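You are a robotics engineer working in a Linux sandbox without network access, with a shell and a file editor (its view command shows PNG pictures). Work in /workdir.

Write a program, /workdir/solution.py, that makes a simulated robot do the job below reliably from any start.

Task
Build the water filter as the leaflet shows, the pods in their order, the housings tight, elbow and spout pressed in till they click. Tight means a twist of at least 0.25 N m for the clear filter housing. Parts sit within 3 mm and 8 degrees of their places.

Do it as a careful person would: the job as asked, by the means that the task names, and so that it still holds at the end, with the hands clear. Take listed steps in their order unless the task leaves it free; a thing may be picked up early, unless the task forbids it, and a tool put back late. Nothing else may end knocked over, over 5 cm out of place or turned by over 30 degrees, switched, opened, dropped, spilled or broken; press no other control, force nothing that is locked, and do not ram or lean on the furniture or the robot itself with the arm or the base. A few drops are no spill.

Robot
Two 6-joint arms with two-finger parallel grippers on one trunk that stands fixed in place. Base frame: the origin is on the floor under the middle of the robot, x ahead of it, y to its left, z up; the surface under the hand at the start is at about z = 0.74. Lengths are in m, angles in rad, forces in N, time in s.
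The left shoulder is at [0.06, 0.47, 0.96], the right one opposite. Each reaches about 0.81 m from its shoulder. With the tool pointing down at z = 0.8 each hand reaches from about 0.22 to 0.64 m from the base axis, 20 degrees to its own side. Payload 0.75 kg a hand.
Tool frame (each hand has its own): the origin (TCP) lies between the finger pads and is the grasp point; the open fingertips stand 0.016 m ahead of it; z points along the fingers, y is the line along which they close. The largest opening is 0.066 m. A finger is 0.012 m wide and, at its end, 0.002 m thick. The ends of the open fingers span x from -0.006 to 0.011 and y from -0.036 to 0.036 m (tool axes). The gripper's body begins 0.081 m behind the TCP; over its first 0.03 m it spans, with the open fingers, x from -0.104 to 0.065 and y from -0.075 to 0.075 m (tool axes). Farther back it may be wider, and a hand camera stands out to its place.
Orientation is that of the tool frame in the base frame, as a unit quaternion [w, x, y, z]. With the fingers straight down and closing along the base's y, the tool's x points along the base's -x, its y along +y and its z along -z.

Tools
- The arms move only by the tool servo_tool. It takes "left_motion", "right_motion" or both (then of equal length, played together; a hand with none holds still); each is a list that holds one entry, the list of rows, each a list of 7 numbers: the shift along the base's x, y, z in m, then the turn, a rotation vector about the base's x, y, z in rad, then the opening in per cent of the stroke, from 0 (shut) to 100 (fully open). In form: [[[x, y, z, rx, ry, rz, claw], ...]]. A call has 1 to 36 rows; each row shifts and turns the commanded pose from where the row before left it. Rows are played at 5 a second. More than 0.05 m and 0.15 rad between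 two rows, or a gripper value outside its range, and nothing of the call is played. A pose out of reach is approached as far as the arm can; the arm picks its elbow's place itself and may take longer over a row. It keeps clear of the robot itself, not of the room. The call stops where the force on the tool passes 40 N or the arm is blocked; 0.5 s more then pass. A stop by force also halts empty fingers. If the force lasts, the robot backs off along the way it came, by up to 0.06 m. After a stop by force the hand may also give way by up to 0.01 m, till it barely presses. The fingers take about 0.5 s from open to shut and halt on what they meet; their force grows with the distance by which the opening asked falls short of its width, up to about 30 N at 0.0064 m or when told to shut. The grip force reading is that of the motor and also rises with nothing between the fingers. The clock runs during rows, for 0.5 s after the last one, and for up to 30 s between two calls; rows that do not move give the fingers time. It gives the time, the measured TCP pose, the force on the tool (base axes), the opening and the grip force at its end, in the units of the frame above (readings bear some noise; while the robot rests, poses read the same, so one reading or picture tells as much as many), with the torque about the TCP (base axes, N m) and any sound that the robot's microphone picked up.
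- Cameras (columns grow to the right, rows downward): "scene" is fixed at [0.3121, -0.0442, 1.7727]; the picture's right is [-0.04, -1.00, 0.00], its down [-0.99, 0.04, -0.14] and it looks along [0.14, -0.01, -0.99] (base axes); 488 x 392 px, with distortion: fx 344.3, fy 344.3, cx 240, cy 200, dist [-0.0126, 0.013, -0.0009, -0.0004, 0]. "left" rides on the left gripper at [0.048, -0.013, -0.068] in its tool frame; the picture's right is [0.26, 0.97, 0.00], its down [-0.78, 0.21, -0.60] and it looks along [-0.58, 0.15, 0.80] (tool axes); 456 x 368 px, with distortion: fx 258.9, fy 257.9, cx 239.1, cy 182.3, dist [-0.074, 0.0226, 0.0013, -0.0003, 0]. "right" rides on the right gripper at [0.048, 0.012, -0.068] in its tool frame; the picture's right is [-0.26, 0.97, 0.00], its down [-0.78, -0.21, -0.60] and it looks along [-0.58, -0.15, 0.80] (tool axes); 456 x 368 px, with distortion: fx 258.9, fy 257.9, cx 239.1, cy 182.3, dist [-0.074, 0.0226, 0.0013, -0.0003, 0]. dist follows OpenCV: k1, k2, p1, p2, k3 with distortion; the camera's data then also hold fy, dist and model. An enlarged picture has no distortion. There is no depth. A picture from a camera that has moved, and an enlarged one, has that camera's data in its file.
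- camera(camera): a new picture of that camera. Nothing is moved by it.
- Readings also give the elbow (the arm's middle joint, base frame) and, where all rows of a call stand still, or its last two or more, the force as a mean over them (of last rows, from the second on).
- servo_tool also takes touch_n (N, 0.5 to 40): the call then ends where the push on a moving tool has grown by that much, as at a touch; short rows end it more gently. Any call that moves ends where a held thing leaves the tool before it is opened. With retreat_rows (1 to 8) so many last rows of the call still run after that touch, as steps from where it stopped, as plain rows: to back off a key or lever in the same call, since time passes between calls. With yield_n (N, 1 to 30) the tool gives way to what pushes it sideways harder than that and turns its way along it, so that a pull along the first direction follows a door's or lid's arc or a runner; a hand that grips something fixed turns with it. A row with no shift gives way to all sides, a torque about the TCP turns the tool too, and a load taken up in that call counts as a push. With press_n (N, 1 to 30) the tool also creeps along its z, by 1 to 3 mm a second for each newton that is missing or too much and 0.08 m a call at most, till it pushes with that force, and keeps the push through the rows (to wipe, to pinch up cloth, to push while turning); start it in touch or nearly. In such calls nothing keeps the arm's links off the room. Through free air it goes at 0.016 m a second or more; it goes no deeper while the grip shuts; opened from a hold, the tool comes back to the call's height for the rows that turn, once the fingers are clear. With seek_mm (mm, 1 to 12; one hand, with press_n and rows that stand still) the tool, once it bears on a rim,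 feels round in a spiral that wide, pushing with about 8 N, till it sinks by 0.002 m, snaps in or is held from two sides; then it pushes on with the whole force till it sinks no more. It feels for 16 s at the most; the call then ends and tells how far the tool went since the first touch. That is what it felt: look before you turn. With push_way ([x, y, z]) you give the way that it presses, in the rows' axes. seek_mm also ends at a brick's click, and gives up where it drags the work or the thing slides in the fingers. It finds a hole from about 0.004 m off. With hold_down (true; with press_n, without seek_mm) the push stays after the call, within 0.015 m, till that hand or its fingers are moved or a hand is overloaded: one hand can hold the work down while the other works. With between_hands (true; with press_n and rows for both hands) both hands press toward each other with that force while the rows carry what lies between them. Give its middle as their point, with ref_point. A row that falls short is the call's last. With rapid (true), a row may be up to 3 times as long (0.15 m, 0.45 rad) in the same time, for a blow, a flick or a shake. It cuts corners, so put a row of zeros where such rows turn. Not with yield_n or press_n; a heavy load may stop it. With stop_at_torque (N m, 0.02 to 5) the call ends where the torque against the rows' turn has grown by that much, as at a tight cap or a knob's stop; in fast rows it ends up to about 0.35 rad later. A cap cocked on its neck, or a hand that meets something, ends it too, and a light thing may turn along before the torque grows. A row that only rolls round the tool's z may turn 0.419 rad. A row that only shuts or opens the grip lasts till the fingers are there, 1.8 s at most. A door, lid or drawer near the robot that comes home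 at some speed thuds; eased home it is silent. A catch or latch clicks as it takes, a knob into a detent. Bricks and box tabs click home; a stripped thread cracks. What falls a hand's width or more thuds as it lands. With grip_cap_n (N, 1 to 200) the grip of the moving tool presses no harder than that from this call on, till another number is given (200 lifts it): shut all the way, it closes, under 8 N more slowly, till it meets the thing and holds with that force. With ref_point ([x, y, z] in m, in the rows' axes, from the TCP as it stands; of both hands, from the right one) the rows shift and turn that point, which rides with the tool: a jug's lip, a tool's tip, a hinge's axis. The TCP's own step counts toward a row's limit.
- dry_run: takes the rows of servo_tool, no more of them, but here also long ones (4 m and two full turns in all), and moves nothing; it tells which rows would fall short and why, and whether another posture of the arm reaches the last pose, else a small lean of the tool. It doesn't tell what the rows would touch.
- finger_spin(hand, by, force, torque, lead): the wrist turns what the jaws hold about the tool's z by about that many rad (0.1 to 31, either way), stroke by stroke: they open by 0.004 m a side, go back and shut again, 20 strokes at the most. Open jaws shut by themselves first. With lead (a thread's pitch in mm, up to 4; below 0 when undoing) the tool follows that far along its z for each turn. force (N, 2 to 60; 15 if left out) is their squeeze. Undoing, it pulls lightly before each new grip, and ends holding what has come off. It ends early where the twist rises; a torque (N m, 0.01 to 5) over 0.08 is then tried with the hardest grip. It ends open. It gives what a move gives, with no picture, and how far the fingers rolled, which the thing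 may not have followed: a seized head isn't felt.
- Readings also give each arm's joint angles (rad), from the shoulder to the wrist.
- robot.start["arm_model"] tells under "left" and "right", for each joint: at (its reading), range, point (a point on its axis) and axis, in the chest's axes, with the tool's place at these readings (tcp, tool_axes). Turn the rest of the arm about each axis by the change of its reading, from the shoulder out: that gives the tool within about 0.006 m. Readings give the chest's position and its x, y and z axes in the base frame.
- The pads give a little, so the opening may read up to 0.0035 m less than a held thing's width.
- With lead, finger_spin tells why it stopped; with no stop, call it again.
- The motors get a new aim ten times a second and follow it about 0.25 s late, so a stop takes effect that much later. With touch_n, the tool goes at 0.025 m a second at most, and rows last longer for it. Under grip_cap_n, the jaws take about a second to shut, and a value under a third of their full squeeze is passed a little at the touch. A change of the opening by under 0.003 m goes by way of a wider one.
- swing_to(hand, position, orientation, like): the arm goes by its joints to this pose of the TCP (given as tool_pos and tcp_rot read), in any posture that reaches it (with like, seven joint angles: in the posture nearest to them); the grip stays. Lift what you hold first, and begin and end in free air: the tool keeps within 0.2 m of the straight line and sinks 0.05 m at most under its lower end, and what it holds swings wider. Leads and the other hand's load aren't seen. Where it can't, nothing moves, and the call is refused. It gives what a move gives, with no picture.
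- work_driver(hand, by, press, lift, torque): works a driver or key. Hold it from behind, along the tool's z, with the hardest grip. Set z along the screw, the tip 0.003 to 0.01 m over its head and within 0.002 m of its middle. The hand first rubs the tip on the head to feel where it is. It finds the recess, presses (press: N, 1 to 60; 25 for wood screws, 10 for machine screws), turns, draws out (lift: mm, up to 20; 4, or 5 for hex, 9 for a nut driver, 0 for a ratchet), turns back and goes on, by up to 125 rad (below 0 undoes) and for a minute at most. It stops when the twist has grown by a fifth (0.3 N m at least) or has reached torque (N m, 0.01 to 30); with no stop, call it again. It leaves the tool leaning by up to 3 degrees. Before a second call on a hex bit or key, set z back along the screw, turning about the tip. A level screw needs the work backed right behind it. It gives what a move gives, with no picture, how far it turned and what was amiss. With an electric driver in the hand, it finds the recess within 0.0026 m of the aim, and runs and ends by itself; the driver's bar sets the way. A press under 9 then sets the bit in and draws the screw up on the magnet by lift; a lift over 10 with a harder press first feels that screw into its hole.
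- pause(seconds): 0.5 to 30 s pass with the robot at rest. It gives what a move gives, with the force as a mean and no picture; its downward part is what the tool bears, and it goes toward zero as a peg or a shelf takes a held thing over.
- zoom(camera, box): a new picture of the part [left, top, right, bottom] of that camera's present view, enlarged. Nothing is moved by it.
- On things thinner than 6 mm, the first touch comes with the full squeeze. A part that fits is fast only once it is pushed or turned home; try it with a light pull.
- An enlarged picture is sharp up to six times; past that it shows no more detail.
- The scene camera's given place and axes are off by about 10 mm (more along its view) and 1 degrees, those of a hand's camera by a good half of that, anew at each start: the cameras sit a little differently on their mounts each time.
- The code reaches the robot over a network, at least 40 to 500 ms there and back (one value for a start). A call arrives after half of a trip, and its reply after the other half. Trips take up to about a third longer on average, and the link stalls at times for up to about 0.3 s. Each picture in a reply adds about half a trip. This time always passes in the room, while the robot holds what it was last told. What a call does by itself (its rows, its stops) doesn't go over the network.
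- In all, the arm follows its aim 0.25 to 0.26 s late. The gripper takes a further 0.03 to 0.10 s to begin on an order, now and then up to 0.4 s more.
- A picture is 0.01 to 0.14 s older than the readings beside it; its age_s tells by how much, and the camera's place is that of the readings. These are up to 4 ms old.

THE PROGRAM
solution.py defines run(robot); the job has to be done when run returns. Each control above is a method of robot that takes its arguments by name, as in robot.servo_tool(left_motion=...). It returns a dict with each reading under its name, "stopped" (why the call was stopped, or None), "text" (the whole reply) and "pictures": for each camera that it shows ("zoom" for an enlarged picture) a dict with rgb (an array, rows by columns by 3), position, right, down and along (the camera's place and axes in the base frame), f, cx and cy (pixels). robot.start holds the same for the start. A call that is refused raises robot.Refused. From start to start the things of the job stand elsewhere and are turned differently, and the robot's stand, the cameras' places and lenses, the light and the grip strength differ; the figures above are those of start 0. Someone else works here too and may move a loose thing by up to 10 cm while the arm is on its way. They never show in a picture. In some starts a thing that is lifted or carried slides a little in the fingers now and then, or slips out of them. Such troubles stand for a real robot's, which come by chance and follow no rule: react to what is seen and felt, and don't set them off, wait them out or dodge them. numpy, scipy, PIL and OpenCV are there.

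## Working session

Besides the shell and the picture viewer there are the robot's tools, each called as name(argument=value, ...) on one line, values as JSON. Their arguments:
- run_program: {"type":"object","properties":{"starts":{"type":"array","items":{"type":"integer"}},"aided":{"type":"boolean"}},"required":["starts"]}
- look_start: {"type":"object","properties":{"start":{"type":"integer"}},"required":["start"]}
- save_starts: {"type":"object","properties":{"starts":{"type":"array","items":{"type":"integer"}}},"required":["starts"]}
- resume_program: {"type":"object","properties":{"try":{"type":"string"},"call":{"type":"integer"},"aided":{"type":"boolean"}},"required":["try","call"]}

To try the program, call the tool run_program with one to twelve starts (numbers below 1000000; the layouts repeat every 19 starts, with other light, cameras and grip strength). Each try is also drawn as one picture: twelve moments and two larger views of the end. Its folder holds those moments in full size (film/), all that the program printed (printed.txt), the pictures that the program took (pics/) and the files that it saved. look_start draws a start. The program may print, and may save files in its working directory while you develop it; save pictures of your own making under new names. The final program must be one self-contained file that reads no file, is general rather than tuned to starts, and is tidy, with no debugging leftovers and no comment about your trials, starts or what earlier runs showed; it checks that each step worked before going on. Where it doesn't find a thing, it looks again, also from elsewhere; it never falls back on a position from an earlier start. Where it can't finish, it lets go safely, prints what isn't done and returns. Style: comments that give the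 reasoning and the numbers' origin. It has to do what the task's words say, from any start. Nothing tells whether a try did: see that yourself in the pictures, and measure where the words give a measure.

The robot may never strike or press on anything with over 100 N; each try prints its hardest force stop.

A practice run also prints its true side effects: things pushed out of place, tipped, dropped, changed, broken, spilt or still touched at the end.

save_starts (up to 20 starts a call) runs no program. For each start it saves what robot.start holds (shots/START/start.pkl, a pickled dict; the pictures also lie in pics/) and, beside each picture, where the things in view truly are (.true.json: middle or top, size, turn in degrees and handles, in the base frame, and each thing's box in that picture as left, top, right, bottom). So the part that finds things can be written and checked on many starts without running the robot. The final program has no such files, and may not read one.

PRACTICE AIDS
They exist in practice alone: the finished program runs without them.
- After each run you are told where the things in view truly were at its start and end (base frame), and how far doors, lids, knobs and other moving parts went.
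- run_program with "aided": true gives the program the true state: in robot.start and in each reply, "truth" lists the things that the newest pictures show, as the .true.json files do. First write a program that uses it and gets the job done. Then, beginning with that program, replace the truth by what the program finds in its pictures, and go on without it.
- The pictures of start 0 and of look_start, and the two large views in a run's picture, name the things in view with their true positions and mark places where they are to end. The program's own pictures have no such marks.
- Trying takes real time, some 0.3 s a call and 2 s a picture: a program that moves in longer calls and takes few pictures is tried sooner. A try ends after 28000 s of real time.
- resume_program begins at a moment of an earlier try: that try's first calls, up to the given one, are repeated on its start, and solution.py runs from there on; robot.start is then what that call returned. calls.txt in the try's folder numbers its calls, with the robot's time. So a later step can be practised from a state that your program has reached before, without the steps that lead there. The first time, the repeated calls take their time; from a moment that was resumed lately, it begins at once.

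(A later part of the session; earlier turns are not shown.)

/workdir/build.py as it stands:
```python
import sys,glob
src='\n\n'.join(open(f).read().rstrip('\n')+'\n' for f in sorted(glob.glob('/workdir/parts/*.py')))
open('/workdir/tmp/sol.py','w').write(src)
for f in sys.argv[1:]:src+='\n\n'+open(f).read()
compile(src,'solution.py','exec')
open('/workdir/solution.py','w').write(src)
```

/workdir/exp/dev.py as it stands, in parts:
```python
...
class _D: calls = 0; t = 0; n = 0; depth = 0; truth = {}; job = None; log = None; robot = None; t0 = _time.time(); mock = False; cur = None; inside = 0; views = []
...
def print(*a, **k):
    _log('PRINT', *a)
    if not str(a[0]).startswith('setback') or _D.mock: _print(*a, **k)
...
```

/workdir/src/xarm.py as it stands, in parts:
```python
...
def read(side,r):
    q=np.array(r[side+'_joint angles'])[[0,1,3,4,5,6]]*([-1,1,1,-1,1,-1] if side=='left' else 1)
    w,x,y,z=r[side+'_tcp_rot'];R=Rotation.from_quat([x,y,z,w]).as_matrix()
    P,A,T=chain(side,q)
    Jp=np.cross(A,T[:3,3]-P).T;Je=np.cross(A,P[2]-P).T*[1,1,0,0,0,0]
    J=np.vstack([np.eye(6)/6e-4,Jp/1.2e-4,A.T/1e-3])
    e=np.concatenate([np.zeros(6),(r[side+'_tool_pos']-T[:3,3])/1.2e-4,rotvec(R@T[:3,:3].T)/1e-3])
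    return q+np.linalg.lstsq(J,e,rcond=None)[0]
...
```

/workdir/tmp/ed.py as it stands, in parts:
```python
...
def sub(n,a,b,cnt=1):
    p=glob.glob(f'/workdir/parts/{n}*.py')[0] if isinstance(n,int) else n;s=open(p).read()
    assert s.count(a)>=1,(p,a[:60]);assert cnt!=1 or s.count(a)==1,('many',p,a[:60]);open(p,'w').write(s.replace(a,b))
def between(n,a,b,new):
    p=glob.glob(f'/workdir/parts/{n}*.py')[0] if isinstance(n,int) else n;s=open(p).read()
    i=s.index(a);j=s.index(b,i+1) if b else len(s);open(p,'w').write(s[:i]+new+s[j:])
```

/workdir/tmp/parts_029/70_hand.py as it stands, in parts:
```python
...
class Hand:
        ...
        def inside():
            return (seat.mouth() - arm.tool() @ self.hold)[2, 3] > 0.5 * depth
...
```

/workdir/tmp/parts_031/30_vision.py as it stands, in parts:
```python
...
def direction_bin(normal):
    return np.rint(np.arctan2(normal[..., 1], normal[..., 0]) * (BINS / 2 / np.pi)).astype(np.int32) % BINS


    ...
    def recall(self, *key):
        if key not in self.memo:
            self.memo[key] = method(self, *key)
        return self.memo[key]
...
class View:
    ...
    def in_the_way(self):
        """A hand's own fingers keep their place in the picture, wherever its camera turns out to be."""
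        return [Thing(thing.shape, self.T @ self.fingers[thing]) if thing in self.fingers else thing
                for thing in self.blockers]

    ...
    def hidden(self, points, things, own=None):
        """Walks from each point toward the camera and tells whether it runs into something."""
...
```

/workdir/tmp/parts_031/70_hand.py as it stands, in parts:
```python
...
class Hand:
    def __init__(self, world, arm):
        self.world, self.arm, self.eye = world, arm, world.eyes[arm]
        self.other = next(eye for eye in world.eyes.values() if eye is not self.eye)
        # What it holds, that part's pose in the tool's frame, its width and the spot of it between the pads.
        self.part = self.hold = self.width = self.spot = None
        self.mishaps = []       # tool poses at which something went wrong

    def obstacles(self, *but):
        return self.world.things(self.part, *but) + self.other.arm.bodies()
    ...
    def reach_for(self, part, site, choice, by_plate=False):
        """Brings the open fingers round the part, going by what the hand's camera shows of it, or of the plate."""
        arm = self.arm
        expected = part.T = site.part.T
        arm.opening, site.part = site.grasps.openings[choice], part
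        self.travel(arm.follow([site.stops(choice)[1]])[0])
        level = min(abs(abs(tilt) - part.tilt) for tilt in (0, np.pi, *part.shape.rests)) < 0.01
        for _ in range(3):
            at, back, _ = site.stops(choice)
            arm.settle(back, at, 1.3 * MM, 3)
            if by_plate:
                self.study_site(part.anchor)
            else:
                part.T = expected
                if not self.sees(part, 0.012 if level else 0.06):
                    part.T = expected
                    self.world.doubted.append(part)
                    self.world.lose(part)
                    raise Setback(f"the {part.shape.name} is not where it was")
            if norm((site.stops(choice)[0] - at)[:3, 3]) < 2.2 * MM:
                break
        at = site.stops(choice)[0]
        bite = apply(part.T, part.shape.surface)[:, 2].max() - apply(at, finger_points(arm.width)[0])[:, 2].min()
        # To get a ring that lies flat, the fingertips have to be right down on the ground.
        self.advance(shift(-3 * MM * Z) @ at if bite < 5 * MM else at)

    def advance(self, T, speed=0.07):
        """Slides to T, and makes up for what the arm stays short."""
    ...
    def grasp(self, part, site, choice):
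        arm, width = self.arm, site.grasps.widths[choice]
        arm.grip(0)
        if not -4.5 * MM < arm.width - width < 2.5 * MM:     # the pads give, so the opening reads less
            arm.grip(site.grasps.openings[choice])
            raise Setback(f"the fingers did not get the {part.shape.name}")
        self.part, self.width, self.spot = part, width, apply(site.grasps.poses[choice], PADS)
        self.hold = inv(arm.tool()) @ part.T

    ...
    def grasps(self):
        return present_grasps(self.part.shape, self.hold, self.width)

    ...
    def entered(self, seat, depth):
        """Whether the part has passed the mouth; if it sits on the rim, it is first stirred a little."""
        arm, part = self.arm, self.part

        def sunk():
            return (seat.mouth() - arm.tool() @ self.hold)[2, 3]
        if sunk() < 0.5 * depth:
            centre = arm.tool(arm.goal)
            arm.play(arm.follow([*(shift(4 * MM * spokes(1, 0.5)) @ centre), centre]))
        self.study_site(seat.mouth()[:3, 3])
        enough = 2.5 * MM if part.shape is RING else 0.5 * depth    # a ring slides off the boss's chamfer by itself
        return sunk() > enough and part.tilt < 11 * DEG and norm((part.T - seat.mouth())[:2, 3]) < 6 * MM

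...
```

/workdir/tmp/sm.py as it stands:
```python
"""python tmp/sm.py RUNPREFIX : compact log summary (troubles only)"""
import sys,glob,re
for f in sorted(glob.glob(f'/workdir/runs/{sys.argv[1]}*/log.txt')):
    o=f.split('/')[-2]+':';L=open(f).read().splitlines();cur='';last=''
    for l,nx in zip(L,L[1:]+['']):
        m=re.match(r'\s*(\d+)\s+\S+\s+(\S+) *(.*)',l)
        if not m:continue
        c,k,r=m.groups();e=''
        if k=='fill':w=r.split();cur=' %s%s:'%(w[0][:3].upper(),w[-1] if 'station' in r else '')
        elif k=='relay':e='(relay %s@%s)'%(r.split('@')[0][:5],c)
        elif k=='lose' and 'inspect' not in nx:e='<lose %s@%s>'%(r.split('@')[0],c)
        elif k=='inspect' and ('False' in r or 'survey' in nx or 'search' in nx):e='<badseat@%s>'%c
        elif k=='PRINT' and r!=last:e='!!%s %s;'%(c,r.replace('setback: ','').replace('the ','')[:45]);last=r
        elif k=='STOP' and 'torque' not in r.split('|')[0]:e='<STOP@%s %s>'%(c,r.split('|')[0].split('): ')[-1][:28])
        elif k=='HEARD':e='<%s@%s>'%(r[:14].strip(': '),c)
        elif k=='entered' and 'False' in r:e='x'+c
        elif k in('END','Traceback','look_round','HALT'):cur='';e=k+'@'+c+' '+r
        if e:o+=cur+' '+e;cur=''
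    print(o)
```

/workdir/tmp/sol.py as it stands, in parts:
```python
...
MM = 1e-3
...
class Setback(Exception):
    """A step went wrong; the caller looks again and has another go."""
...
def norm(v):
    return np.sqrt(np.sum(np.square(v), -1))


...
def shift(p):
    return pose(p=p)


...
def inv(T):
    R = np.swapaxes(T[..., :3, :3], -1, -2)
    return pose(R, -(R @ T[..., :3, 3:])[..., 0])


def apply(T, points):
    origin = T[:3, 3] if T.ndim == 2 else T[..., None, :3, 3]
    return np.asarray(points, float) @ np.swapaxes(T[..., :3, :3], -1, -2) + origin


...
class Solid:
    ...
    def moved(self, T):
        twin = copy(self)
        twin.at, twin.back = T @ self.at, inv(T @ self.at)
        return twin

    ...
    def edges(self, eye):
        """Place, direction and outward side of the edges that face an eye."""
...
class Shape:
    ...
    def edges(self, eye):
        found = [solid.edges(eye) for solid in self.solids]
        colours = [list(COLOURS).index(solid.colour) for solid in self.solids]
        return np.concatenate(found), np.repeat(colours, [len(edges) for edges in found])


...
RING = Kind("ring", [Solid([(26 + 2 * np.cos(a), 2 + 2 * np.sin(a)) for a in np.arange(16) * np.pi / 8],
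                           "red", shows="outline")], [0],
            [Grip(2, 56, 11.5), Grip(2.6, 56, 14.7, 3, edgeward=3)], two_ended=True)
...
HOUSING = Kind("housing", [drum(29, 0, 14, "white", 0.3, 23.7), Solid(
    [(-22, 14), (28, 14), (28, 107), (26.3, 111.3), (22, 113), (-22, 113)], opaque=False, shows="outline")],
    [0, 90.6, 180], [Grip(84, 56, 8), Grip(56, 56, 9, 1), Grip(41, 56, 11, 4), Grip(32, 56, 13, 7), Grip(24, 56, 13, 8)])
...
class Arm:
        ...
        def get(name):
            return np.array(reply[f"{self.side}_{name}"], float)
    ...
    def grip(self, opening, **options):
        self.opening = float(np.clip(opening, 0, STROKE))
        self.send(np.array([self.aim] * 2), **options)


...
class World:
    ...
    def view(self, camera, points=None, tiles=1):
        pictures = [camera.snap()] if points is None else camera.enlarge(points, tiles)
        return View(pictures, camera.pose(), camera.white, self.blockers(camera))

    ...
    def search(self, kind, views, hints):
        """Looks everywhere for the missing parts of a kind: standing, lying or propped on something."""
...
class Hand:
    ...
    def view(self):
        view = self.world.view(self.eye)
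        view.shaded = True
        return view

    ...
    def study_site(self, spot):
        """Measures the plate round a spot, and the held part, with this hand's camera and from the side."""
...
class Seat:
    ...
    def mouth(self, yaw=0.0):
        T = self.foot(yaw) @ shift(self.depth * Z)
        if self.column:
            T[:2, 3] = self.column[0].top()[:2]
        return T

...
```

View /workdir/tmp/a.png

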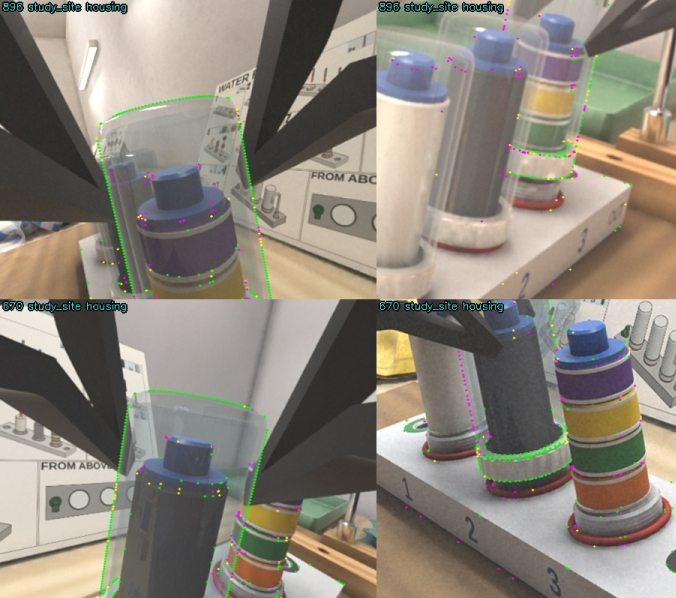

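```bash
cd /workdir && cat > tmp/e.py <<'EOF'
exec(open('/workdir/tmp/ed.py').read())
between(30,'''        for cell in 3 * 1.3 ** np.arange(14):
''','''        self.edges, self.colours = self.edges[keep]''','''        blockers = {thing, *others, *view.in_the_way()} if others else {thing}
        for tried in (most, 3 * most):      # the second round is for a thing that is largely hidden
            for cell in 3 * 1.3 ** np.arange(14):
                key = np.c_[place // cell, direction_bin(normal) // 4, self.colours] @ [1e7, 1e3, 1e2, 1]
                keep = inside[np.unique(key[inside], return_index=True)[1]]
                if len(keep) <= tried:
                    break
            keep = keep[~view.hidden(apply(thing.T, self.edges[keep, 0]), blockers, thing)]
            if len(keep) > most / 3 or cell == 3:
                break
''')
between(50,'''        if sum(part.shape is HOUSING for part in built)''','''        solids = [solid.moved(inv(self.plate.T)''','''        # The many faint edges inside a housing would outvote the clear ones round it.
        for housing in [part for part in built if part.shape is HOUSING]:
            built = [part for part in built if part.shape in (RING, HOUSING) or norm((part.T - housing.T)[:2, 3]) > 0.02]
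''')
EOF
grep -q "largely hidden" parts/30_vision.py || python tmp/e.py; python build.py; cat > tmp/fit3.py <<'EOF'
"""replay study_site for a kind, compact: python tmp/fit3.py KIND RUN..."""
exec(open('/workdir/tmp/dl.py').read())
for run in sys.argv[2:]:
    L=open(f'runs/{run}/log.txt').read().splitlines();S=[];t0=time.process_time()
    for i,l in enumerate(L):
        m=re.search(r'^ *(\d+).*study_site.*share \[(.*?)\] \| (.*?) d\[(.*?)\].*tilt (\S+).*mouth \[(.*?)\]',l)
        if not m or sys.argv[1] not in m[3]:continue
        c=int(m[1]);old=np.array(m[6].split(),float)
        s,name,a,views=recall(f'runs/{run}/v/{c:04d}.pkl');e=''
        try:s.study_site(*a)
        except Setback as x:e='FAIL'
        new=(s.part.T-_D.cur.mouth())[:3,3]*1e3;S.append((float(m[2].split()[0]),_D.shares[0],norm(new-old)))
        if norm(new-old)>1 or e or 'entered' in L[i+1] or 'FAILED' in l:print(run[9:],c,m[2],old,'->',np.round(_D.shares,2).tolist(),new,e,L[i+1].split()[4] if 'entered' in L[i+1] else '',flush=True)
    S=np.array(S);print(run,len(S),'min %.2f->%.2f mean %.2f->%.2f d %.2f; %.1fs'%(*S.min(0)[:2],*S.mean(0),(time.process_time()-t0)/len(S)),flush=True)
EOF
(python tmp/fit3.py housing 031_start70 031_start58 031_start49 031_start50 > tmp/o1.txt 2>&1 & python tmp/fit3.py housing 031_start54 031_start56 031_start57 031_start60 > tmp/o2.txt 2>&1; wait; cat tmp/o1.txt tmp/o2.txt | sed 's/  */ /g')
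```

```text
70 682 0.4 0.71 [ 0.4 1.3 -4.3] -> [0.39, 0.7] [ 0.4 1.4 -4.4] True
70 766 0.35 0.73 [ 1.4 0.8 103. ] -> [0.38, 0.72] [ 1. -0.5 103.6] 
70 788 0.37 0.63 [-0.2 0.8 -3.5] -> [0.43, 0.61] [-0.2 0.7 -3.4] True
70 893 0.35 0.71 [ 0.2 -0.4 103.3] -> [0.45, 0.7] [ 0.6 -1.3 103.1] 
70 896 0.23 0.67 [-0.1 0.4 7. ] -> [0.46, 0.64] [0.8 1.1 8.2] 
70 938 0.43 0.73 [-1. -1. 99.5] -> [0.44, 0.71] [ 0.8 -1.4 99.3] 
70 952 0.13 0.69 [-0.4 1.4 -2.1] -> [0.44, 0.67] [-0.9 0.9 -2.4] 
70 1002 0.36 0.68 [-1.5 0. 6.4] -> [0.43, 0.66] [-1.1 1.1 7.3] 
70 1007 0.34 0.7 [-0.8 0.7 6.5] -> [0.46, 0.68] [-0.4 1.7 7.2] 
70 1010 0.34 0.69 [-0.8 0.3 -3.1] -> [0.46, 0.67] [-0.4 1.5 -2.3] True
031_start70 27 min 0.13->0.38 mean 0.38->0.45 d 0.63; 1.4s
58 670 0.46 0.72 [-0.4 0.5 -1.9] -> [0.46, 0.72] [-0.4 0.5 -1.8] False
58 687 0.46 0.74 [-0.3 -0.1 -3.2] -> [0.46, 0.74] [-0.3 -0.1 -3.3] True
58 790 0.49 0.71 [-0.2 0.3 -3.3] -> [0.58, 0.7] [ 0.2 0. -3.2] True
58 916 0.47 0.63 [-0.2 -0.3 -3.3] -> [0.49, 0.62] [-0.2 -0.4 -3.2] True
031_start58 18 min 0.40->0.41 mean 0.46->0.48 d 0.23; 1.2s
49 700 0.49 0.7 [ 0.3 0.9 -3.7] -> [0.47, 0.7] [ 0.1 0.8 -3.8] True
49 782 0.42 0.73 [ 1.5 -0.3 104. ] -> [0.45, 0.72] [ 0.7 -0.9 104.2] 
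49 785 0.43 0.73 [ -1.4 0.2 100.6] -> [0.46, 0.72] [ -1.7 -0.8 101.2] 
49 791 0.46 0.67 [ 0.2 -0.5 -2.9] -> [0.56, 0.66] [-0. -0.1 -2.8] True
49 909 0.43 0.58 [ 0. 0. -2.9] -> [0.5, 0.57] [ 0. -0. -2.9] True
031_start49 14 min 0.42->0.45 mean 0.46->0.49 d 0.38; 1.2s
50 617 0.61 0.67 [-0.4 0.5 -3. ] -> [0.61, 0.67] [-0.5 0.6 -2.9] True
50 768 0.43 0.74 [-0.4 0.8 -3.2] -> [0.49, 0.74] [-0.4 0.8 -3. ] True
50 876 0.46 0.61 [-0.5 -0. -2.9] -> [0.5, 0.61] [-0.1 0.2 -2.6] True
031_start50 16 min 0.41->0.43 mean 0.50->0.53 d 0.31; 1.4s
54 838 0.48 0.67 [-0.9 -0. -3. ] -> [0.53, 0.66] [-0.9 0.1 -3. ] True
54 926 0.46 0.69 [-0.3 0.1 -3.1] -> [0.55, 0.68] [-0.4 0.2 -2.7] True
54 1102 0.37 0.62 [-0.5 0.2 -3.3] -> [0.41, 0.61] [-0.5 0. -3.3] True
031_start54 12 min 0.37->0.41 mean 0.48->0.50 d 0.25; 1.4s
56 656 0.64 0.68 [-0.2 -0.1 -3. ] -> [0.66, 0.67] [-0.3 -0.1 -3. ] True
56 756 0.55 0.68 [-0.5 0.5 -3. ] -> [0.58, 0.68] [-0.4 0.6 -3. ] True
56 887 0.38 0.74 [ 2.6 1.2 107.7] -> [0.47, 0.73] [ 2.8 0.1 107.8] 
56 898 0.46 0.67 [-0.2 -1.2 -2.8] -> [0.48, 0.66] [-0.2 -1.1 -2.8] True
031_start56 15 min 0.38->0.47 mean 0.53->0.57 d 0.39; 1.1s
57 711 0.55 0.68 [-0.7 -0.1 -2.8] -> [0.55, 0.67] [-0.7 -0.1 -2.8] True
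57 814 0.47 0.69 [ 0.4 -0.1 -3.3] -> [0.55, 0.68] [ 0.3 -0. -3.3] True
57 927 0.36 0.71 [-1.5 0.4 6.2] -> [0.43, 0.65] [-1.5 1.2 7.3] 
57 933 0.39 0.7 [-0.2 -1.3 7.6] -> [0.45, 0.65] [ 0. -0.9 9. ] 
57 936 0.4 0.7 [-0.1 -1.1 -3.5] -> [0.5, 0.68] [ 0.2 -0.1 -2.7] True
031_start57 17 min 0.36->0.36 mean 0.45->0.50 d 0.45; 1.3s
60 638 0.44 0.7 [-0.6 0.3 -3. ] -> [0.43, 0.69] [-0.6 0.3 -3. ] True
60 743 0.51 0.71 [ 0. 0.1 -2.8] -> [0.53, 0.7] [ 0.2 0.1 -3. ] True
60 835 0.48 0.64 [-0.1 -0.1 -2.7] -> [0.54, 0.63] [-0.2 -0. -2.7] True
031_start60 13 min 0.44->0.42 mean 0.49->0.51 d 0.27; 1.3s
```

```bash
cd /workdir && cat > tmp/e.py <<'EOF'
exec(open('/workdir/tmp/ed.py').read())
sub(70,'''        enough = 2.5 * MM if part.shape is RING else 0.5 * depth    # a ring slides off the boss's chamfer by itself
''','''        enough = depth * (0.3 if part.shape in (RING, HOUSING) else 0.5)    # these slide off the boss's chamfer unaided
''')
sub(70,'''        self.mishaps = []       # tool poses at which something went wrong
''','''        self.mishaps = []       # tool poses at which something went wrong
        self.higher = {}        # by kind of part: how much higher to grasp it, going by the grasps that failed
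''')
sub(70,'''        self.advance(shift(-3 * MM * Z) @ at if bite < 5 * MM else at)
''','''        self.advance(shift((self.higher.get(part.shape, 0) - 3 * MM * (bite < 5 * MM)) * Z) @ at)
''')
sub(70,'''            arm.grip(site.grasps.openings[choice])
            raise Setback(f"the fingers did not get''','''            # Stopped wide, the fingertips have caught on something lower down; shut too far, they have passed above.
            higher = self.higher.get(part.shape, 0) + 1.5 * MM * np.sign(arm.width - width)
            self.higher[part.shape] = np.clip(higher, -3 * MM, 3 * MM)
            arm.grip(site.grasps.openings[choice])
            raise Setback(f"the fingers did not get''')
sub(80,'tries=6','tries=8')
EOF
grep -q "self.higher" parts/70_hand.py || python tmp/e.py; python build.py; echo '{"keep":1,"minutes":135}' > tmp/cfg.json; head -c 1500 runs/031_start55/calls.txt; grep -h "did not get" runs/029*/log.txt runs/030*/log.txt runs/031*/log.txt | sed 's/.*setback//' | sort | uniq -c
```

```text
1 2.8 s swing_to
2 5.4 s swing_to
3 5.6 s camera
4 7.1 s zoom
5 7.4 s zoom
6 7.7 s zoom
7 7.9 s zoom
8 13.8 s servo_tool
9 14.0 s camera
10 16.3 s servo_tool
11 16.5 s camera
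12 19.0 s servo_tool
13 19.2 s camera
14 21.8 s servo_tool
15 21.9 s camera
16 25.5 s servo_tool
17 25.7 s camera
18 28.0 s servo_tool
19 28.2 s camera
20 31.8 s servo_tool
21 31.9 s camera
22 34.1 s servo_tool
23 34.3 s camera
24 37.3 s servo_tool
25 37.4 s camera
26 39.6 s servo_tool
27 39.7 s camera
28 49.0 s servo_tool
29 49.2 s camera
30 51.7 s servo_tool
31 51.9 s camera
32 54.5 s servo_tool
33 54.6 s camera
34 57.4 s servo_tool
35 57.6 s camera
36 60.7 s servo_tool
37 60.9 s camera
38 63.5 s servo_tool
39 63.6 s camera
40 66.8 s servo_tool
41 67.0 s camera
42 72.1 s servo_tool
43 72.3 s camera
44 74.2 s servo_tool
45 74.4 s camera
46 77.4 s servo_tool
47 77.6 s camera
48 86.7 s servo_tool
49 86.9 s zoom
50 87.2 s zoom
51 87.4 s zoom
52 87.6 s zoom
53 88.7 s zoom
54 88.9 s zoom
55 89.2 s zoom
56 89.4 s zoom
57 89.8 s zoom
58 90.0 s zoom
59 90.3 s zoom
60 90.5 s zoom
61 121.8 s pause
62 122.0 s zoom
63 122.2 s zoom
64 122.5 s zoom
65 122.7 s zoom
66 155.6 s servo_tool
67 157.7 s servo_tool
68 159.6 s servo_tool
69 161.5 s servo_tool
70 161.6 s camera
71 163.9 s servo_tool
72 164.1 s camera
73 166.0 s servo_tool
74 167.3 s servo_tool
75 168.7 s servo_tool
76 168.9 s camera
77 177.1 s servo_tool
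78 179.6 s servo_tool
79 179.8 s camera
80 182.1 s servo_tool
81 184.0 s servo_tool
82 185.3 s servo_tool
8      3 : the fingers did not get the cap
      4 : the fingers did not get the ring
```

```bash
cd /workdir && echo '{"keep":1,"minutes":25,"only":"ring at station 1"}' > tmp/cfg.json && python build.py exp/dev.py
```

```text
(no output)
```

run_program(starts=[55,71,72,73,74,75,76,77,78,79])

```text
start 55: the program ran to its end; ended at 176 s after 99 calls; force stops 0; side effects: none; picture: runs/032_start55/film.png
truly, at the start (base frame, m): red sealing ring middle [0.34, 0.07, 0.762], turned -90.0 degrees; steel core tube middle [0.48, -0.365, 0.809], turned -90.0 degrees; blue end cap middle [0.296, -0.21, 0.76], turned 41.0 degrees; red sealing ring middle [0.34, -0.02, 0.762], turned -90.0 degrees; steel core tube middle [0.533, -0.365, 0.809], turned -90.0 degrees; blue end cap middle [0.652, 0.141, 0.748], turned 87.0 degrees; red sealing ring middle [0.34, -0.11, 0.762], turned -90.0 degrees; steel core tube middle [0.586, -0.365, 0.809], turned -90.0 degrees; blue end cap middle [0.645, -0.17, 0.748], turned 27.0 degrees; white cartridge middle [0.667, -0.254, 0.759], turned 87.0 degrees; black cartridge middle [0.674, -0.106, 0.759], turned -94.0 degrees; orange mineral pod middle [0.431, -0.285, 0.762], turned 16.0 degrees; green mineral pod middle [0.38, -0.207, 0.762], turned 179.0 degrees; yellow mineral pod middle [0.281, -0.348, 0.758], turned 165.0 degrees; purple mineral pod middle [0.428, -0.347, 0.762], turned 161.0 degrees; clear filter housing middle [0.429, -0.013, 0.808], turned -131.0 degrees
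truly, at the end (base frame, m): red sealing ring middle [0.548, -0.04, 0.784], turned -57.0 degrees; steel core tube middle [0.48, -0.365, 0.809], turned -90.0 degrees; blue end cap middle [0.296, -0.21, 0.76], turned 41.0 degrees; red sealing ring middle [0.34, -0.02, 0.762], turned -90.0 degrees; steel core tube middle [0.533, -0.365, 0.809], turned -90.0 degrees; blue end cap middle [0.652, 0.141, 0.748], turned 87.0 degrees; red sealing ring middle [0.34, -0.11, 0.762], turned -90.0 degrees; steel core tube middle [0.586, -0.365, 0.809], turned -90.0 degrees; blue end cap middle [0.645, -0.17, 0.748], turned 27.0 degrees; white cartridge middle [0.667, -0.254, 0.759], turned 87.0 degrees; black cartridge middle [0.674, -0.106, 0.759], turned -94.0 degrees; orange mineral pod middle [0.431, -0.285, 0.762], turned 16.0 degrees; green mineral pod middle [0.38, -0.207, 0.762], turned 179.0 degrees; yellow mineral pod middle [0.281, -0.348, 0.758], turned 165.0 degrees; purple mineral pod middle [0.428, -0.347, 0.762], turned 161.0 degrees; clear filter housing middle [0.429, -0.013, 0.808], turned -131.0 degrees

start 71: the program ran to its end; ended at 171 s after 95 calls; force stops 0; side effects: none; picture: runs/032_start71/film.png
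truly, at the start (base frame, m): red sealing ring middle [0.39, 0.17, 0.762], turned -90.0 degrees; steel core tube middle [0.53, -0.265, 0.809], turned -90.0 degrees; blue end cap middle [0.324, 0.121, 0.754], turned -90.0 degrees; red sealing ring middle [0.39, 0.08, 0.762], turned -90.0 degrees; steel core tube middle [0.583, -0.265, 0.809], turned -90.0 degrees; blue end cap middle [0.581, 0.242, 0.76], turned -160.0 degrees; red sealing ring middle [0.39, -0.01, 0.762], turned -90.0 degrees; steel core tube middle [0.636, -0.265, 0.809], turned -90.0 degrees; blue end cap middle [0.333, 0.253, 0.757], turned -6.0 degrees; white cartridge middle [0.586, 0.182, 0.792], turned 88.0 degrees; black cartridge middle [0.417, -0.25, 0.792], turned -21.0 degrees; orange mineral pod middle [0.349, -0.26, 0.762], turned 175.0 degrees; green mineral pod middle [0.362, -0.096, 0.762], turned -149.0 degrees; yellow mineral pod middle [0.379, -0.184, 0.762], turned -54.0 degrees; purple mineral pod middle [0.498, -0.013, 0.762], turned -17.0 degrees; clear filter housing middle [0.489, 0.179, 0.808], turned -178.0 degrees
truly, at the end (base frame, m): red sealing ring middle [0.598, 0.06, 0.784], turned -138.0 degrees; steel core tube middle [0.53, -0.265, 0.809], turned -90.0 degrees; blue end cap middle [0.324, 0.121, 0.754], turned -90.0 degrees; red sealing ring middle [0.39, 0.08, 0.762], turned -90.0 degrees; steel core tube middle [0.583, -0.265, 0.809], turned -90.0 degrees; blue end cap middle [0.581, 0.242, 0.76], turned -160.0 degrees; red sealing ring middle [0.39, -0.01, 0.762], turned -90.0 degrees; steel core tube middle [0.636, -0.265, 0.809], turned -90.0 degrees; blue end cap middle [0.333, 0.253, 0.757], turned -6.0 degrees; white cartridge middle [0.586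, 0.182, 0.792], turned 88.0 degrees; black cartridge middle [0.417, -0.25, 0.792], turned -21.0 degrees; orange mineral pod middle [0.349, -0.26, 0.762], turned 175.0 degrees; green mineral pod middle [0.362, -0.096, 0.762], turned -149.0 degrees; yellow mineral pod middle [0.379, -0.184, 0.762], turned -54.0 degrees; purple mineral pod middle [0.498, -0.013, 0.762], turned -17.0 degrees; clear filter housing middle [0.489, 0.179, 0.808], turned -178.0 degrees

start 72: the program ran to its end; ended at 152 s after 89 calls; force stops 0; side effects: none; picture: runs/032_start72/film.png
truly, at the start (base frame, m): red sealing ring middle [0.34, 0.17, 0.762], turned -90.0 degrees; steel core tube middle [0.48, -0.265, 0.809], turned -90.0 degrees; blue end cap middle [0.673, 0.12, 0.748], turned -83.0 degrees; red sealing ring middle [0.34, 0.08, 0.762], turned -90.0 degrees; steel core tube middle [0.533, -0.265, 0.809], turned -90.0 degrees; blue end cap middle [0.622, 0.25, 0.76], turned 142.0 degrees; red sealing ring middle [0.34, -0.01, 0.762], turned -90.0 degrees; steel core tube middle [0.586, -0.265, 0.809], turned -90.0 degrees; blue end cap middle [0.282, -0.187, 0.757], turned -165.0 degrees; white cartridge middle [0.682, -0.158, 0.78], turned -173.0 degrees; black cartridge middle [0.267, -0.089, 0.78], turned 33.0 degrees; orange mineral pod middle [0.655, -0.295, 0.75], turned 69.0 degrees; green mineral pod middle [0.355, -0.289, 0.762], turned 7.0 degrees; yellow mineral pod middle [0.295, -0.316, 0.762], turned 19.0 degrees; purple mineral pod middle [0.402, -0.187, 0.762], turned -47.0 degrees; clear filter housing middle [0.425, 0.132, 0.808], turned -144.0 degrees
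truly, at the end (base frame, m): red sealing ring middle [0.548, 0.06, 0.784], turned 177.0 degrees; steel core tube middle [0.48, -0.265, 0.809], turned -90.0 degrees; blue end cap middle [0.673, 0.12, 0.748], turned -83.0 degrees; red sealing ring middle [0.34, 0.08, 0.762], turned -90.0 degrees; steel core tube middle [0.533, -0.265, 0.809], turned -90.0 degrees; blue end cap middle [0.622, 0.25, 0.76], turned 142.0 degrees; red sealing ring middle [0.34, -0.01, 0.762], turned -90.0 degrees; steel core tube middle [0.586, -0.265, 0.809], turned -90.0 degrees; blue end cap middle [0.282, -0.187, 0.757], turned -165.0 degrees; white cartridge middle [0.682, -0.158, 0.78], turned -173.0 degrees; black cartridge middle [0.267, -0.089, 0.78], turned 33.0 degrees; orange mineral pod middle [0.655, -0.295, 0.75], turned 69.0 degrees; green mineral pod middle [0.355, -0.289, 0.762], turned 6.0 degrees; yellow mineral pod middle [0.295, -0.316, 0.762], turned 19.0 degrees; purple mineral pod middle [0.402, -0.187, 0.762], turned -47.0 degrees; clear filter housing middle [0.425, 0.132, 0.808], turned -144.0 degrees

start 73: the program ran to its end; ended at 158 s after 93 calls; force stops 0; side effects: none; picture: runs/032_start73/film.png
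truly, at the start (base frame, m): red sealing ring middle [0.34, 0.17, 0.762], turned -90.0 degrees; steel core tube middle [0.48, -0.265, 0.809], turned -90.0 degrees; blue end cap middle [0.281, -0.146, 0.756], turned 38.0 degrees; red sealing ring middle [0.34, 0.08, 0.762], turned -90.0 degrees; steel core tube middle [0.533, -0.265, 0.809], turned -90.0 degrees; blue end cap middle [0.271, 0.101, 0.748], turned -32.0 degrees; red sealing ring middle [0.34, -0.01, 0.762], turned -90.0 degrees; steel core tube middle [0.586, -0.265, 0.809], turned -90.0 degrees; blue end cap middle [0.426, 0.153, 0.76], turned -122.0 degrees; white cartridge middle [0.352, -0.239, 0.792], turned -150.0 degrees; black cartridge middle [0.647, -0.265, 0.78], turned 7.0 degrees; orange mineral pod middle [0.647, -0.124, 0.75], turned 96.0 degrees; green mineral pod middle [0.277, -0.249, 0.757], turned 31.0 degrees; yellow mineral pod middle [0.351, -0.101, 0.762], turned 177.0 degrees; purple mineral pod middle [0.276, 0.007, 0.757], turned 79.0 degrees; clear filter housing middle [0.471, 0.226, 0.808], turned 18.0 degrees
truly, at the end (base frame, m): red sealing ring middle [0.548, 0.06, 0.784], turned -130.0 degrees; steel core tube middle [0.48, -0.265, 0.809], turned -90.0 degrees; blue end cap middle [0.281, -0.146, 0.756], turned 38.0 degrees; red sealing ring middle [0.34, 0.08, 0.762], turned -90.0 degrees; steel core tube middle [0.533, -0.265, 0.809], turned -90.0 degrees; blue end cap middle [0.271, 0.101, 0.748], turned -32.0 degrees; red sealing ring middle [0.34, -0.01, 0.762], turned -90.0 degrees; steel core tube middle [0.586, -0.265, 0.809], turned -90.0 degrees; blue end cap middle [0.426, 0.153, 0.76], turned -122.0 degrees; white cartridge middle [0.352, -0.239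, 0.792], turned -150.0 degrees; black cartridge middle [0.647, -0.265, 0.78], turned 7.0 degrees; orange mineral pod middle [0.647, -0.124, 0.75], turned 96.0 degrees; green mineral pod middle [0.277, -0.249, 0.757], turned 31.0 degrees; yellow mineral pod middle [0.351, -0.101, 0.762], turned 177.0 degrees; purple mineral pod middle [0.276, 0.007, 0.757], turned 79.0 degrees; clear filter housing middle [0.471, 0.226, 0.808], turned 18.0 degrees

start 74: the program ran to its end; ended at 169 s after 93 calls; force stops 0; side effects: none; picture: runs/032_start74/film.png
truly, at the start (base frame, m): red sealing ring middle [0.34, 0.07, 0.762], turned -90.0 degrees; steel core tube middle [0.48, -0.365, 0.809], turned -90.0 degrees; blue end cap middle [0.296, -0.21, 0.76], turned 42.0 degrees; red sealing ring middle [0.34, -0.02, 0.762], turned -90.0 degrees; steel core tube middle [0.533, -0.365, 0.809], turned -90.0 degrees; blue end cap middle [0.652, 0.141, 0.748], turned 87.0 degrees; red sealing ring middle [0.34, -0.11, 0.762], turned -90.0 degrees; steel core tube middle [0.586, -0.365, 0.809], turned -90.0 degrees; blue end cap middle [0.645, -0.17, 0.748], turned 28.0 degrees; white cartridge middle [0.667, -0.254, 0.759], turned 87.0 degrees; black cartridge middle [0.674, -0.105, 0.759], turned -94.0 degrees; orange mineral pod middle [0.431, -0.285, 0.762], turned 16.0 degrees; green mineral pod middle [0.38, -0.207, 0.762], turned 180.0 degrees; yellow mineral pod middle [0.281, -0.348, 0.758], turned 165.0 degrees; purple mineral pod middle [0.428, -0.347, 0.762], turned 161.0 degrees; clear filter housing middle [0.429, -0.013, 0.808], turned -131.0 degrees
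truly, at the end (base frame, m): red sealing ring middle [0.548, -0.04, 0.784], turned -60.0 degrees; steel core tube middle [0.48, -0.365, 0.809], turned -90.0 degrees; blue end cap middle [0.296, -0.21, 0.76], turned 42.0 degrees; red sealing ring middle [0.34, -0.02, 0.762], turned -90.0 degrees; steel core tube middle [0.533, -0.365, 0.809], turned -90.0 degrees; blue end cap middle [0.652, 0.141, 0.748], turned 87.0 degrees; red sealing ring middle [0.34, -0.11, 0.762], turned -90.0 degrees; steel core tube middle [0.586, -0.365, 0.809], turned -90.0 degrees; blue end cap middle [0.645, -0.17, 0.748], turned 28.0 degrees; white cartridge middle [0.667, -0.254, 0.759], turned 87.0 degrees; black cartridge middle [0.674, -0.105, 0.759], turned -94.0 degrees; orange mineral pod middle [0.431, -0.285, 0.762], turned 16.0 degrees; green mineral pod middle [0.38, -0.207, 0.762], turned 180.0 degrees; yellow mineral pod middle [0.281, -0.348, 0.758], turned 165.0 degrees; purple mineral pod middle [0.428, -0.347, 0.762], turned 161.0 degrees; clear filter housing middle [0.429, -0.013, 0.808], turned -131.0 degrees

start 75: the program ran to its end; ended at 181 s after 95 calls; force stops 0; side effects: none; picture: runs/032_start75/film.png
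truly, at the start (base frame, m): red sealing ring middle [0.34, 0.07, 0.762], turned -90.0 degrees; steel core tube middle [0.48, -0.365, 0.809], turned -90.0 degrees; blue end cap middle [0.403, 0.194, 0.76], turned 113.0 degrees; red sealing ring middle [0.34, -0.02, 0.762], turned -90.0 degrees; steel core tube middle [0.533, -0.365, 0.809], turned -90.0 degrees; blue end cap middle [0.267, -0.034, 0.748], turned -160.0 degrees; red sealing ring middle [0.34, -0.11, 0.762], turned -90.0 degrees; steel core tube middle [0.586, -0.365, 0.809], turned -90.0 degrees; blue end cap middle [0.571, 0.101, 0.76], turned 78.0 degrees; white cartridge middle [0.455, -0.254, 0.792], turned -95.0 degrees; black cartridge middle [0.27, -0.393, 0.78], turned 101.0 degrees; orange mineral pod middle [0.426, -0.326, 0.762], turned -168.0 degrees; green mineral pod middle [0.419, -0.066, 0.762], turned 125.0 degrees; yellow mineral pod middle [0.364, -0.337, 0.762], turned -86.0 degrees; purple mineral pod middle [0.27, -0.274, 0.755], turned 144.0 degrees; clear filter housing middle [0.659, 0.049, 0.796], turned 179.0 degrees
truly, at the end (base frame, m): red sealing ring middle [0.549, -0.04, 0.784], turned -81.0 degrees; steel core tube middle [0.48, -0.365, 0.809], turned -90.0 degrees; blue end cap middle [0.403, 0.194, 0.76], turned 113.0 degrees; red sealing ring middle [0.34, -0.02, 0.762], turned -90.0 degrees; steel core tube middle [0.533, -0.365, 0.809], turned -90.0 degrees; blue end cap middle [0.267, -0.034, 0.748], turned -160.0 degrees; red sealing ring middle [0.34, -0.11, 0.762], turned -90.0 degrees; steel core tube middle [0.586, -0.365, 0.809], turned -90.0 degrees; blue end cap middle [0.571, 0.101, 0.76], turned 78.0 degrees; white cartridge middle [0.455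, -0.254, 0.792], turned -95.0 degrees; black cartridge middle [0.27, -0.393, 0.78], turned 101.0 degrees; orange mineral pod middle [0.426, -0.326, 0.762], turned -168.0 degrees; green mineral pod middle [0.419, -0.066, 0.762], turned 125.0 degrees; yellow mineral pod middle [0.364, -0.337, 0.762], turned -86.0 degrees; purple mineral pod middle [0.27, -0.274, 0.755], turned 144.0 degrees; clear filter housing middle [0.659, 0.049, 0.796], turned 179.0 degrees

start 76: the program ran to its end; ended at 155 s after 91 calls; force stops 0; side effects: none; picture: runs/032_start76/film.png
truly, at the start (base frame, m): red sealing ring middle [0.34, 0.17, 0.762], turned -90.0 degrees; steel core tube middle [0.48, -0.265, 0.809], turned -90.0 degrees; blue end cap middle [0.408, 0.05, 0.76], turned -2.0 degrees; red sealing ring middle [0.34, 0.08, 0.762], turned -90.0 degrees; steel core tube middle [0.533, -0.265, 0.809], turned -90.0 degrees; blue end cap middle [0.661, -0.091, 0.748], turned 107.0 degrees; red sealing ring middle [0.34, -0.01, 0.762], turned -90.0 degrees; steel core tube middle [0.586, -0.265, 0.809], turned -90.0 degrees; blue end cap middle [0.422, 0.187, 0.76], turned -47.0 degrees; white cartridge middle [0.454, -0.207, 0.792], turned -115.0 degrees; black cartridge middle [0.651, -0.282, 0.78], turned -22.0 degrees; orange mineral pod middle [0.415, -0.039, 0.762], turned -53.0 degrees; green mineral pod middle [0.411, -0.136, 0.762], turned 149.0 degrees; yellow mineral pod middle [0.401, -0.272, 0.762], turned 3.0 degrees; purple mineral pod middle [0.32, -0.266, 0.762], turned -38.0 degrees; clear filter housing middle [0.709, 0.079, 0.796], turned -21.0 degrees
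truly, at the end (base frame, m): red sealing ring middle [0.548, 0.059, 0.784], turned -130.0 degrees; steel core tube middle [0.48, -0.265, 0.809], turned -90.0 degrees; blue end cap middle [0.408, 0.05, 0.76], turned -2.0 degrees; red sealing ring middle [0.34, 0.08, 0.762], turned -90.0 degrees; steel core tube middle [0.533, -0.265, 0.809], turned -90.0 degrees; blue end cap middle [0.661, -0.091, 0.748], turned 107.0 degrees; red sealing ring middle [0.34, -0.01, 0.762], turned -90.0 degrees; steel core tube middle [0.586, -0.265, 0.809], turned -90.0 degrees; blue end cap middle [0.422, 0.187, 0.76], turned -47.0 degrees; white cartridge middle [0.454, -0.207, 0.792], turned -115.0 degrees; black cartridge middle [0.651, -0.282, 0.78], turned -22.0 degrees; orange mineral pod middle [0.415, -0.039, 0.762], turned -53.0 degrees; green mineral pod middle [0.411, -0.136, 0.762], turned 149.0 degrees; yellow mineral pod middle [0.401, -0.272, 0.762], turned 3.0 degrees; purple mineral pod middle [0.32, -0.266, 0.762], turned -38.0 degrees; clear filter housing middle [0.709, 0.079, 0.796], turned -21.0 degrees

start 77: the program ran to its end; ended at 180 s after 93 calls; force stops 0; side effects: none; picture: runs/032_start77/film.png
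truly, at the start (base frame, m): red sealing ring middle [0.34, 0.17, 0.762], turned -90.0 degrees; steel core tube middle [0.48, -0.265, 0.809], turned -90.0 degrees; blue end cap middle [0.631, -0.157, 0.758], turned -14.0 degrees; red sealing ring middle [0.34, 0.08, 0.762], turned -90.0 degrees; steel core tube middle [0.533, -0.265, 0.809], turned -90.0 degrees; blue end cap middle [0.648, 0.119, 0.748], turned -74.0 degrees; red sealing ring middle [0.34, -0.01, 0.762], turned -90.0 degrees; steel core tube middle [0.586, -0.265, 0.809], turned -90.0 degrees; blue end cap middle [0.404, 0.101, 0.76], turned 18.0 degrees; white cartridge middle [0.683, -0.291, 0.78], turned -111.0 degrees; black cartridge middle [0.654, -0.096, 0.78], turned -83.0 degrees; orange mineral pod middle [0.369, -0.245, 0.762], turned -179.0 degrees; green mineral pod middle [0.479, 0.185, 0.762], turned 73.0 degrees; yellow mineral pod middle [0.305, -0.209, 0.762], turned -165.0 degrees; purple mineral pod middle [0.27, -0.099, 0.75], turned -134.0 degrees; clear filter housing middle [0.679, 0.2, 0.796], turned 129.0 degrees
truly, at the end (base frame, m): red sealing ring middle [0.548, 0.06, 0.784], turned -165.0 degrees; steel core tube middle [0.48, -0.265, 0.809], turned -90.0 degrees; blue end cap middle [0.631, -0.157, 0.758], turned -14.0 degrees; red sealing ring middle [0.34, 0.08, 0.762], turned -90.0 degrees; steel core tube middle [0.533, -0.265, 0.809], turned -90.0 degrees; blue end cap middle [0.648, 0.119, 0.748], turned -74.0 degrees; red sealing ring middle [0.34, -0.01, 0.762], turned -90.0 degrees; steel core tube middle [0.586, -0.265, 0.809], turned -90.0 degrees; blue end cap middle [0.404, 0.101, 0.76], turned 17.0 degrees; white cartridge middle [0.683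, -0.291, 0.78], turned -111.0 degrees; black cartridge middle [0.654, -0.096, 0.78], turned -83.0 degrees; orange mineral pod middle [0.369, -0.245, 0.762], turned -179.0 degrees; green mineral pod middle [0.479, 0.185, 0.762], turned 73.0 degrees; yellow mineral pod middle [0.305, -0.209, 0.762], turned -165.0 degrees; purple mineral pod middle [0.27, -0.099, 0.75], turned -134.0 degrees; clear filter housing middle [0.679, 0.2, 0.796], turned 129.0 degrees

start 78: the program ran to its end; ended at 193 s after 96 calls; force stops 0; side effects: none; picture: runs/032_start78/film.png
truly, at the start (base frame, m): red sealing ring middle [0.34, 0.17, 0.762], turned -90.0 degrees; steel core tube middle [0.48, -0.265, 0.809], turned -90.0 degrees; blue end cap middle [0.411, 0.146, 0.76], turned 134.0 degrees; red sealing ring middle [0.34, 0.08, 0.762], turned -90.0 degrees; steel core tube middle [0.533, -0.265, 0.809], turned -90.0 degrees; blue end cap middle [0.589, 0.182, 0.76], turned -12.0 degrees; red sealing ring middle [0.34, -0.01, 0.762], turned -90.0 degrees; steel core tube middle [0.586, -0.265, 0.809], turned -90.0 degrees; blue end cap middle [0.419, -0.117, 0.76], turned -139.0 degrees; white cartridge middle [0.683, -0.258, 0.759], turned 92.0 degrees; black cartridge middle [0.691, -0.174, 0.76], turned 90.0 degrees; orange mineral pod middle [0.277, -0.189, 0.757], turned 35.0 degrees; green mineral pod middle [0.278, -0.094, 0.757], turned 102.0 degrees; yellow mineral pod middle [0.361, -0.237, 0.762], turned 42.0 degrees; purple mineral pod middle [0.432, -0.261, 0.762], turned -9.0 degrees; clear filter housing middle [0.471, 0.247, 0.808], turned 1.0 degrees
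truly, at the end (base frame, m): red sealing ring middle [0.548, 0.06, 0.784], turned -134.0 degrees; steel core tube middle [0.48, -0.265, 0.809], turned -90.0 degrees; blue end cap middle [0.411, 0.146, 0.76], turned 134.0 degrees; red sealing ring middle [0.34, 0.08, 0.762], turned -90.0 degrees; steel core tube middle [0.533, -0.265, 0.809], turned -90.0 degrees; blue end cap middle [0.589, 0.182, 0.76], turned -12.0 degrees; red sealing ring middle [0.34, -0.01, 0.762], turned -90.0 degrees; steel core tube middle [0.586, -0.265, 0.809], turned -90.0 degrees; blue end cap middle [0.419, -0.117, 0.76], turned -139.0 degrees; white cartridge middle [0.683, -0.258, 0.759], turned 92.0 degrees; black cartridge middle [0.691, -0.174, 0.76], turned 90.0 degrees; orange mineral pod middle [0.277, -0.189, 0.757], turned 35.0 degrees; green mineral pod middle [0.278, -0.094, 0.757], turned 102.0 degrees; yellow mineral pod middle [0.361, -0.237, 0.762], turned 42.0 degrees; purple mineral pod middle [0.432, -0.261, 0.762], turned -9.0 degrees; clear filter housing middle [0.471, 0.247, 0.808], turned 0.0 degrees

start 79: the program ran to its end; ended at 169 s after 93 calls; force stops 0; side effects: none; picture: runs/032_start79/film.png
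truly, at the start (base frame, m): red sealing ring middle [0.34, 0.17, 0.762], turned -90.0 degrees; steel core tube middle [0.48, -0.265, 0.809], turned -90.0 degrees; blue end cap middle [0.332, 0.26, 0.76], turned 129.0 degrees; red sealing ring middle [0.34, 0.08, 0.762], turned -90.0 degrees; steel core tube middle [0.533, -0.265, 0.809], turned -90.0 degrees; blue end cap middle [0.585, 0.196, 0.76], turned -10.0 degrees; red sealing ring middle [0.34, -0.01, 0.762], turned -90.0 degrees; steel core tube middle [0.586, -0.265, 0.809], turned -90.0 degrees; blue end cap middle [0.268, -0.039, 0.748], turned 31.0 degrees; white cartridge middle [0.401, -0.272, 0.792], turned -18.0 degrees; black cartridge middle [0.661, -0.102, 0.78], turned 137.0 degrees; orange mineral pod middle [0.355, -0.078, 0.762], turned -158.0 degrees; green mineral pod middle [0.46, -0.161, 0.762], turned -116.0 degrees; yellow mineral pod middle [0.279, -0.305, 0.757], turned -107.0 degrees; purple mineral pod middle [0.456, -0.037, 0.762], turned -95.0 degrees; clear filter housing middle [0.533, 0.285, 0.808], turned -103.0 degrees
truly, at the end (base frame, m): red sealing ring middle [0.548, 0.06, 0.784], turned -123.0 degrees; steel core tube middle [0.48, -0.265, 0.809], turned -90.0 degrees; blue end cap middle [0.332, 0.26, 0.76], turned 129.0 degrees; red sealing ring middle [0.34, 0.08, 0.762], turned -90.0 degrees; steel core tube middle [0.533, -0.265, 0.809], turned -90.0 degrees; blue end cap middle [0.585, 0.196, 0.76], turned -10.0 degrees; red sealing ring middle [0.34, -0.01, 0.762], turned -90.0 degrees; steel core tube middle [0.586, -0.265, 0.809], turned -90.0 degrees; blue end cap middle [0.268, -0.039, 0.748], turned 31.0 degrees; white cartridge middle [0.401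, -0.272, 0.792], turned -19.0 degrees; black cartridge middle [0.661, -0.102, 0.78], turned 137.0 degrees; orange mineral pod middle [0.355, -0.078, 0.762], turned -158.0 degrees; green mineral pod middle [0.46, -0.161, 0.762], turned -117.0 degrees; yellow mineral pod middle [0.279, -0.305, 0.757], turned -107.0 degrees; purple mineral pod middle [0.456, -0.037, 0.762], turned -95.0 degrees; clear filter housing middle [0.533, 0.285, 0.808], turned -103.0 degrees
```

```bash
cd /workdir && python tmp/sm.py 032; for f in runs/032*/log.txt; do echo $f | cut -c15-17 | tr '\n' ' '; grep -E "calibrate ->" $f | sed 's/.*-> //;s/ \[.*//' | tr '\n' ' '; grep -m1 "survey" $f | sed 's/.*missing//;s/([0-9]*c.*//' | tr '\n' ' '; grep -E "sees|study_load" $f | tail -2 | sed -E 's/.*share //;s/\| ring//;s/ r[0-9].*//;s/ +/ /g' | tr '\n' ' '; echo; done
```

```text
032_start55: END@99 1 seats; real 425s cpu 55s
032_start71: END@95 1 seats; real 415s cpu 49s
032_start72: END@89 1 seats; real 376s cpu 54s
032_start73: END@93 1 seats; real 434s cpu 67s
032_start74: END@93 1 seats; real 429s cpu 60s
032_start75: END@95 1 seats; real 416s cpu 55s
032_start76: END@91 1 seats; real 414s cpu 70s
032_start77: END@93 1 seats; real 456s cpu 67s
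032_start78: END@96 1 seats; real 475s cpu 65s
032_start79: END@93 1 seats; real 462s cpu 71s
55/ 0.21 0.26  [] weak []  [0.78] d[-0.9 -3.2 0.6] [0.85] d[ 1. -0.8 1.7] 
71/ 0.27 0.32  [] weak []  [0.79] d[ 0.3 -1.3 1.2] [0.82] d[ 0.5 -1.4 1.2] 
72/ 0.34 0.22  [] weak []  [0.7] d[1.1 0. 0.7] [0.8] d[ 0.8 -0.6 0.3] 
73/ 0.24 0.21  [] weak []  [0.81] d[ 0.3 -1.4 1. ] [0.84] d[1.3 0.6 0.3] 
74/ 0.19 0.32  [] weak []  [0.73] d[ 1.2 -1.4 -0.1] [0.8] d[0.9 0.9 1.5] 
75/ 0.21 0.34  [] weak []  [0.82] d[ 0.8 -2.7 0.4] [0.85] d[ 1.7 -1.2 1.1] 
76/ 0.20 0.36  [] weak []  [0.87] d[ 0.8 -0.1 1.8] [0.87] d[ 1.2 -1.3 0.8] 
77/ 0.22 0.50  [] weak []  [0.8] d[-0.3 -0.2 0.6] [0.85] d[0.1 0.1 0.5] 
78/ 0.25 0.32  [] weak []  [0.84] d[ 0.6 -1.8 1.4] [0.82] d[ 1.2 -1. 1.3] 
79/ 0.32 0.35  [] weak []  [0.81] d[ 0.6 -1.4 1.8] [0.83] d[ 1. -2.1 1. ] 
```

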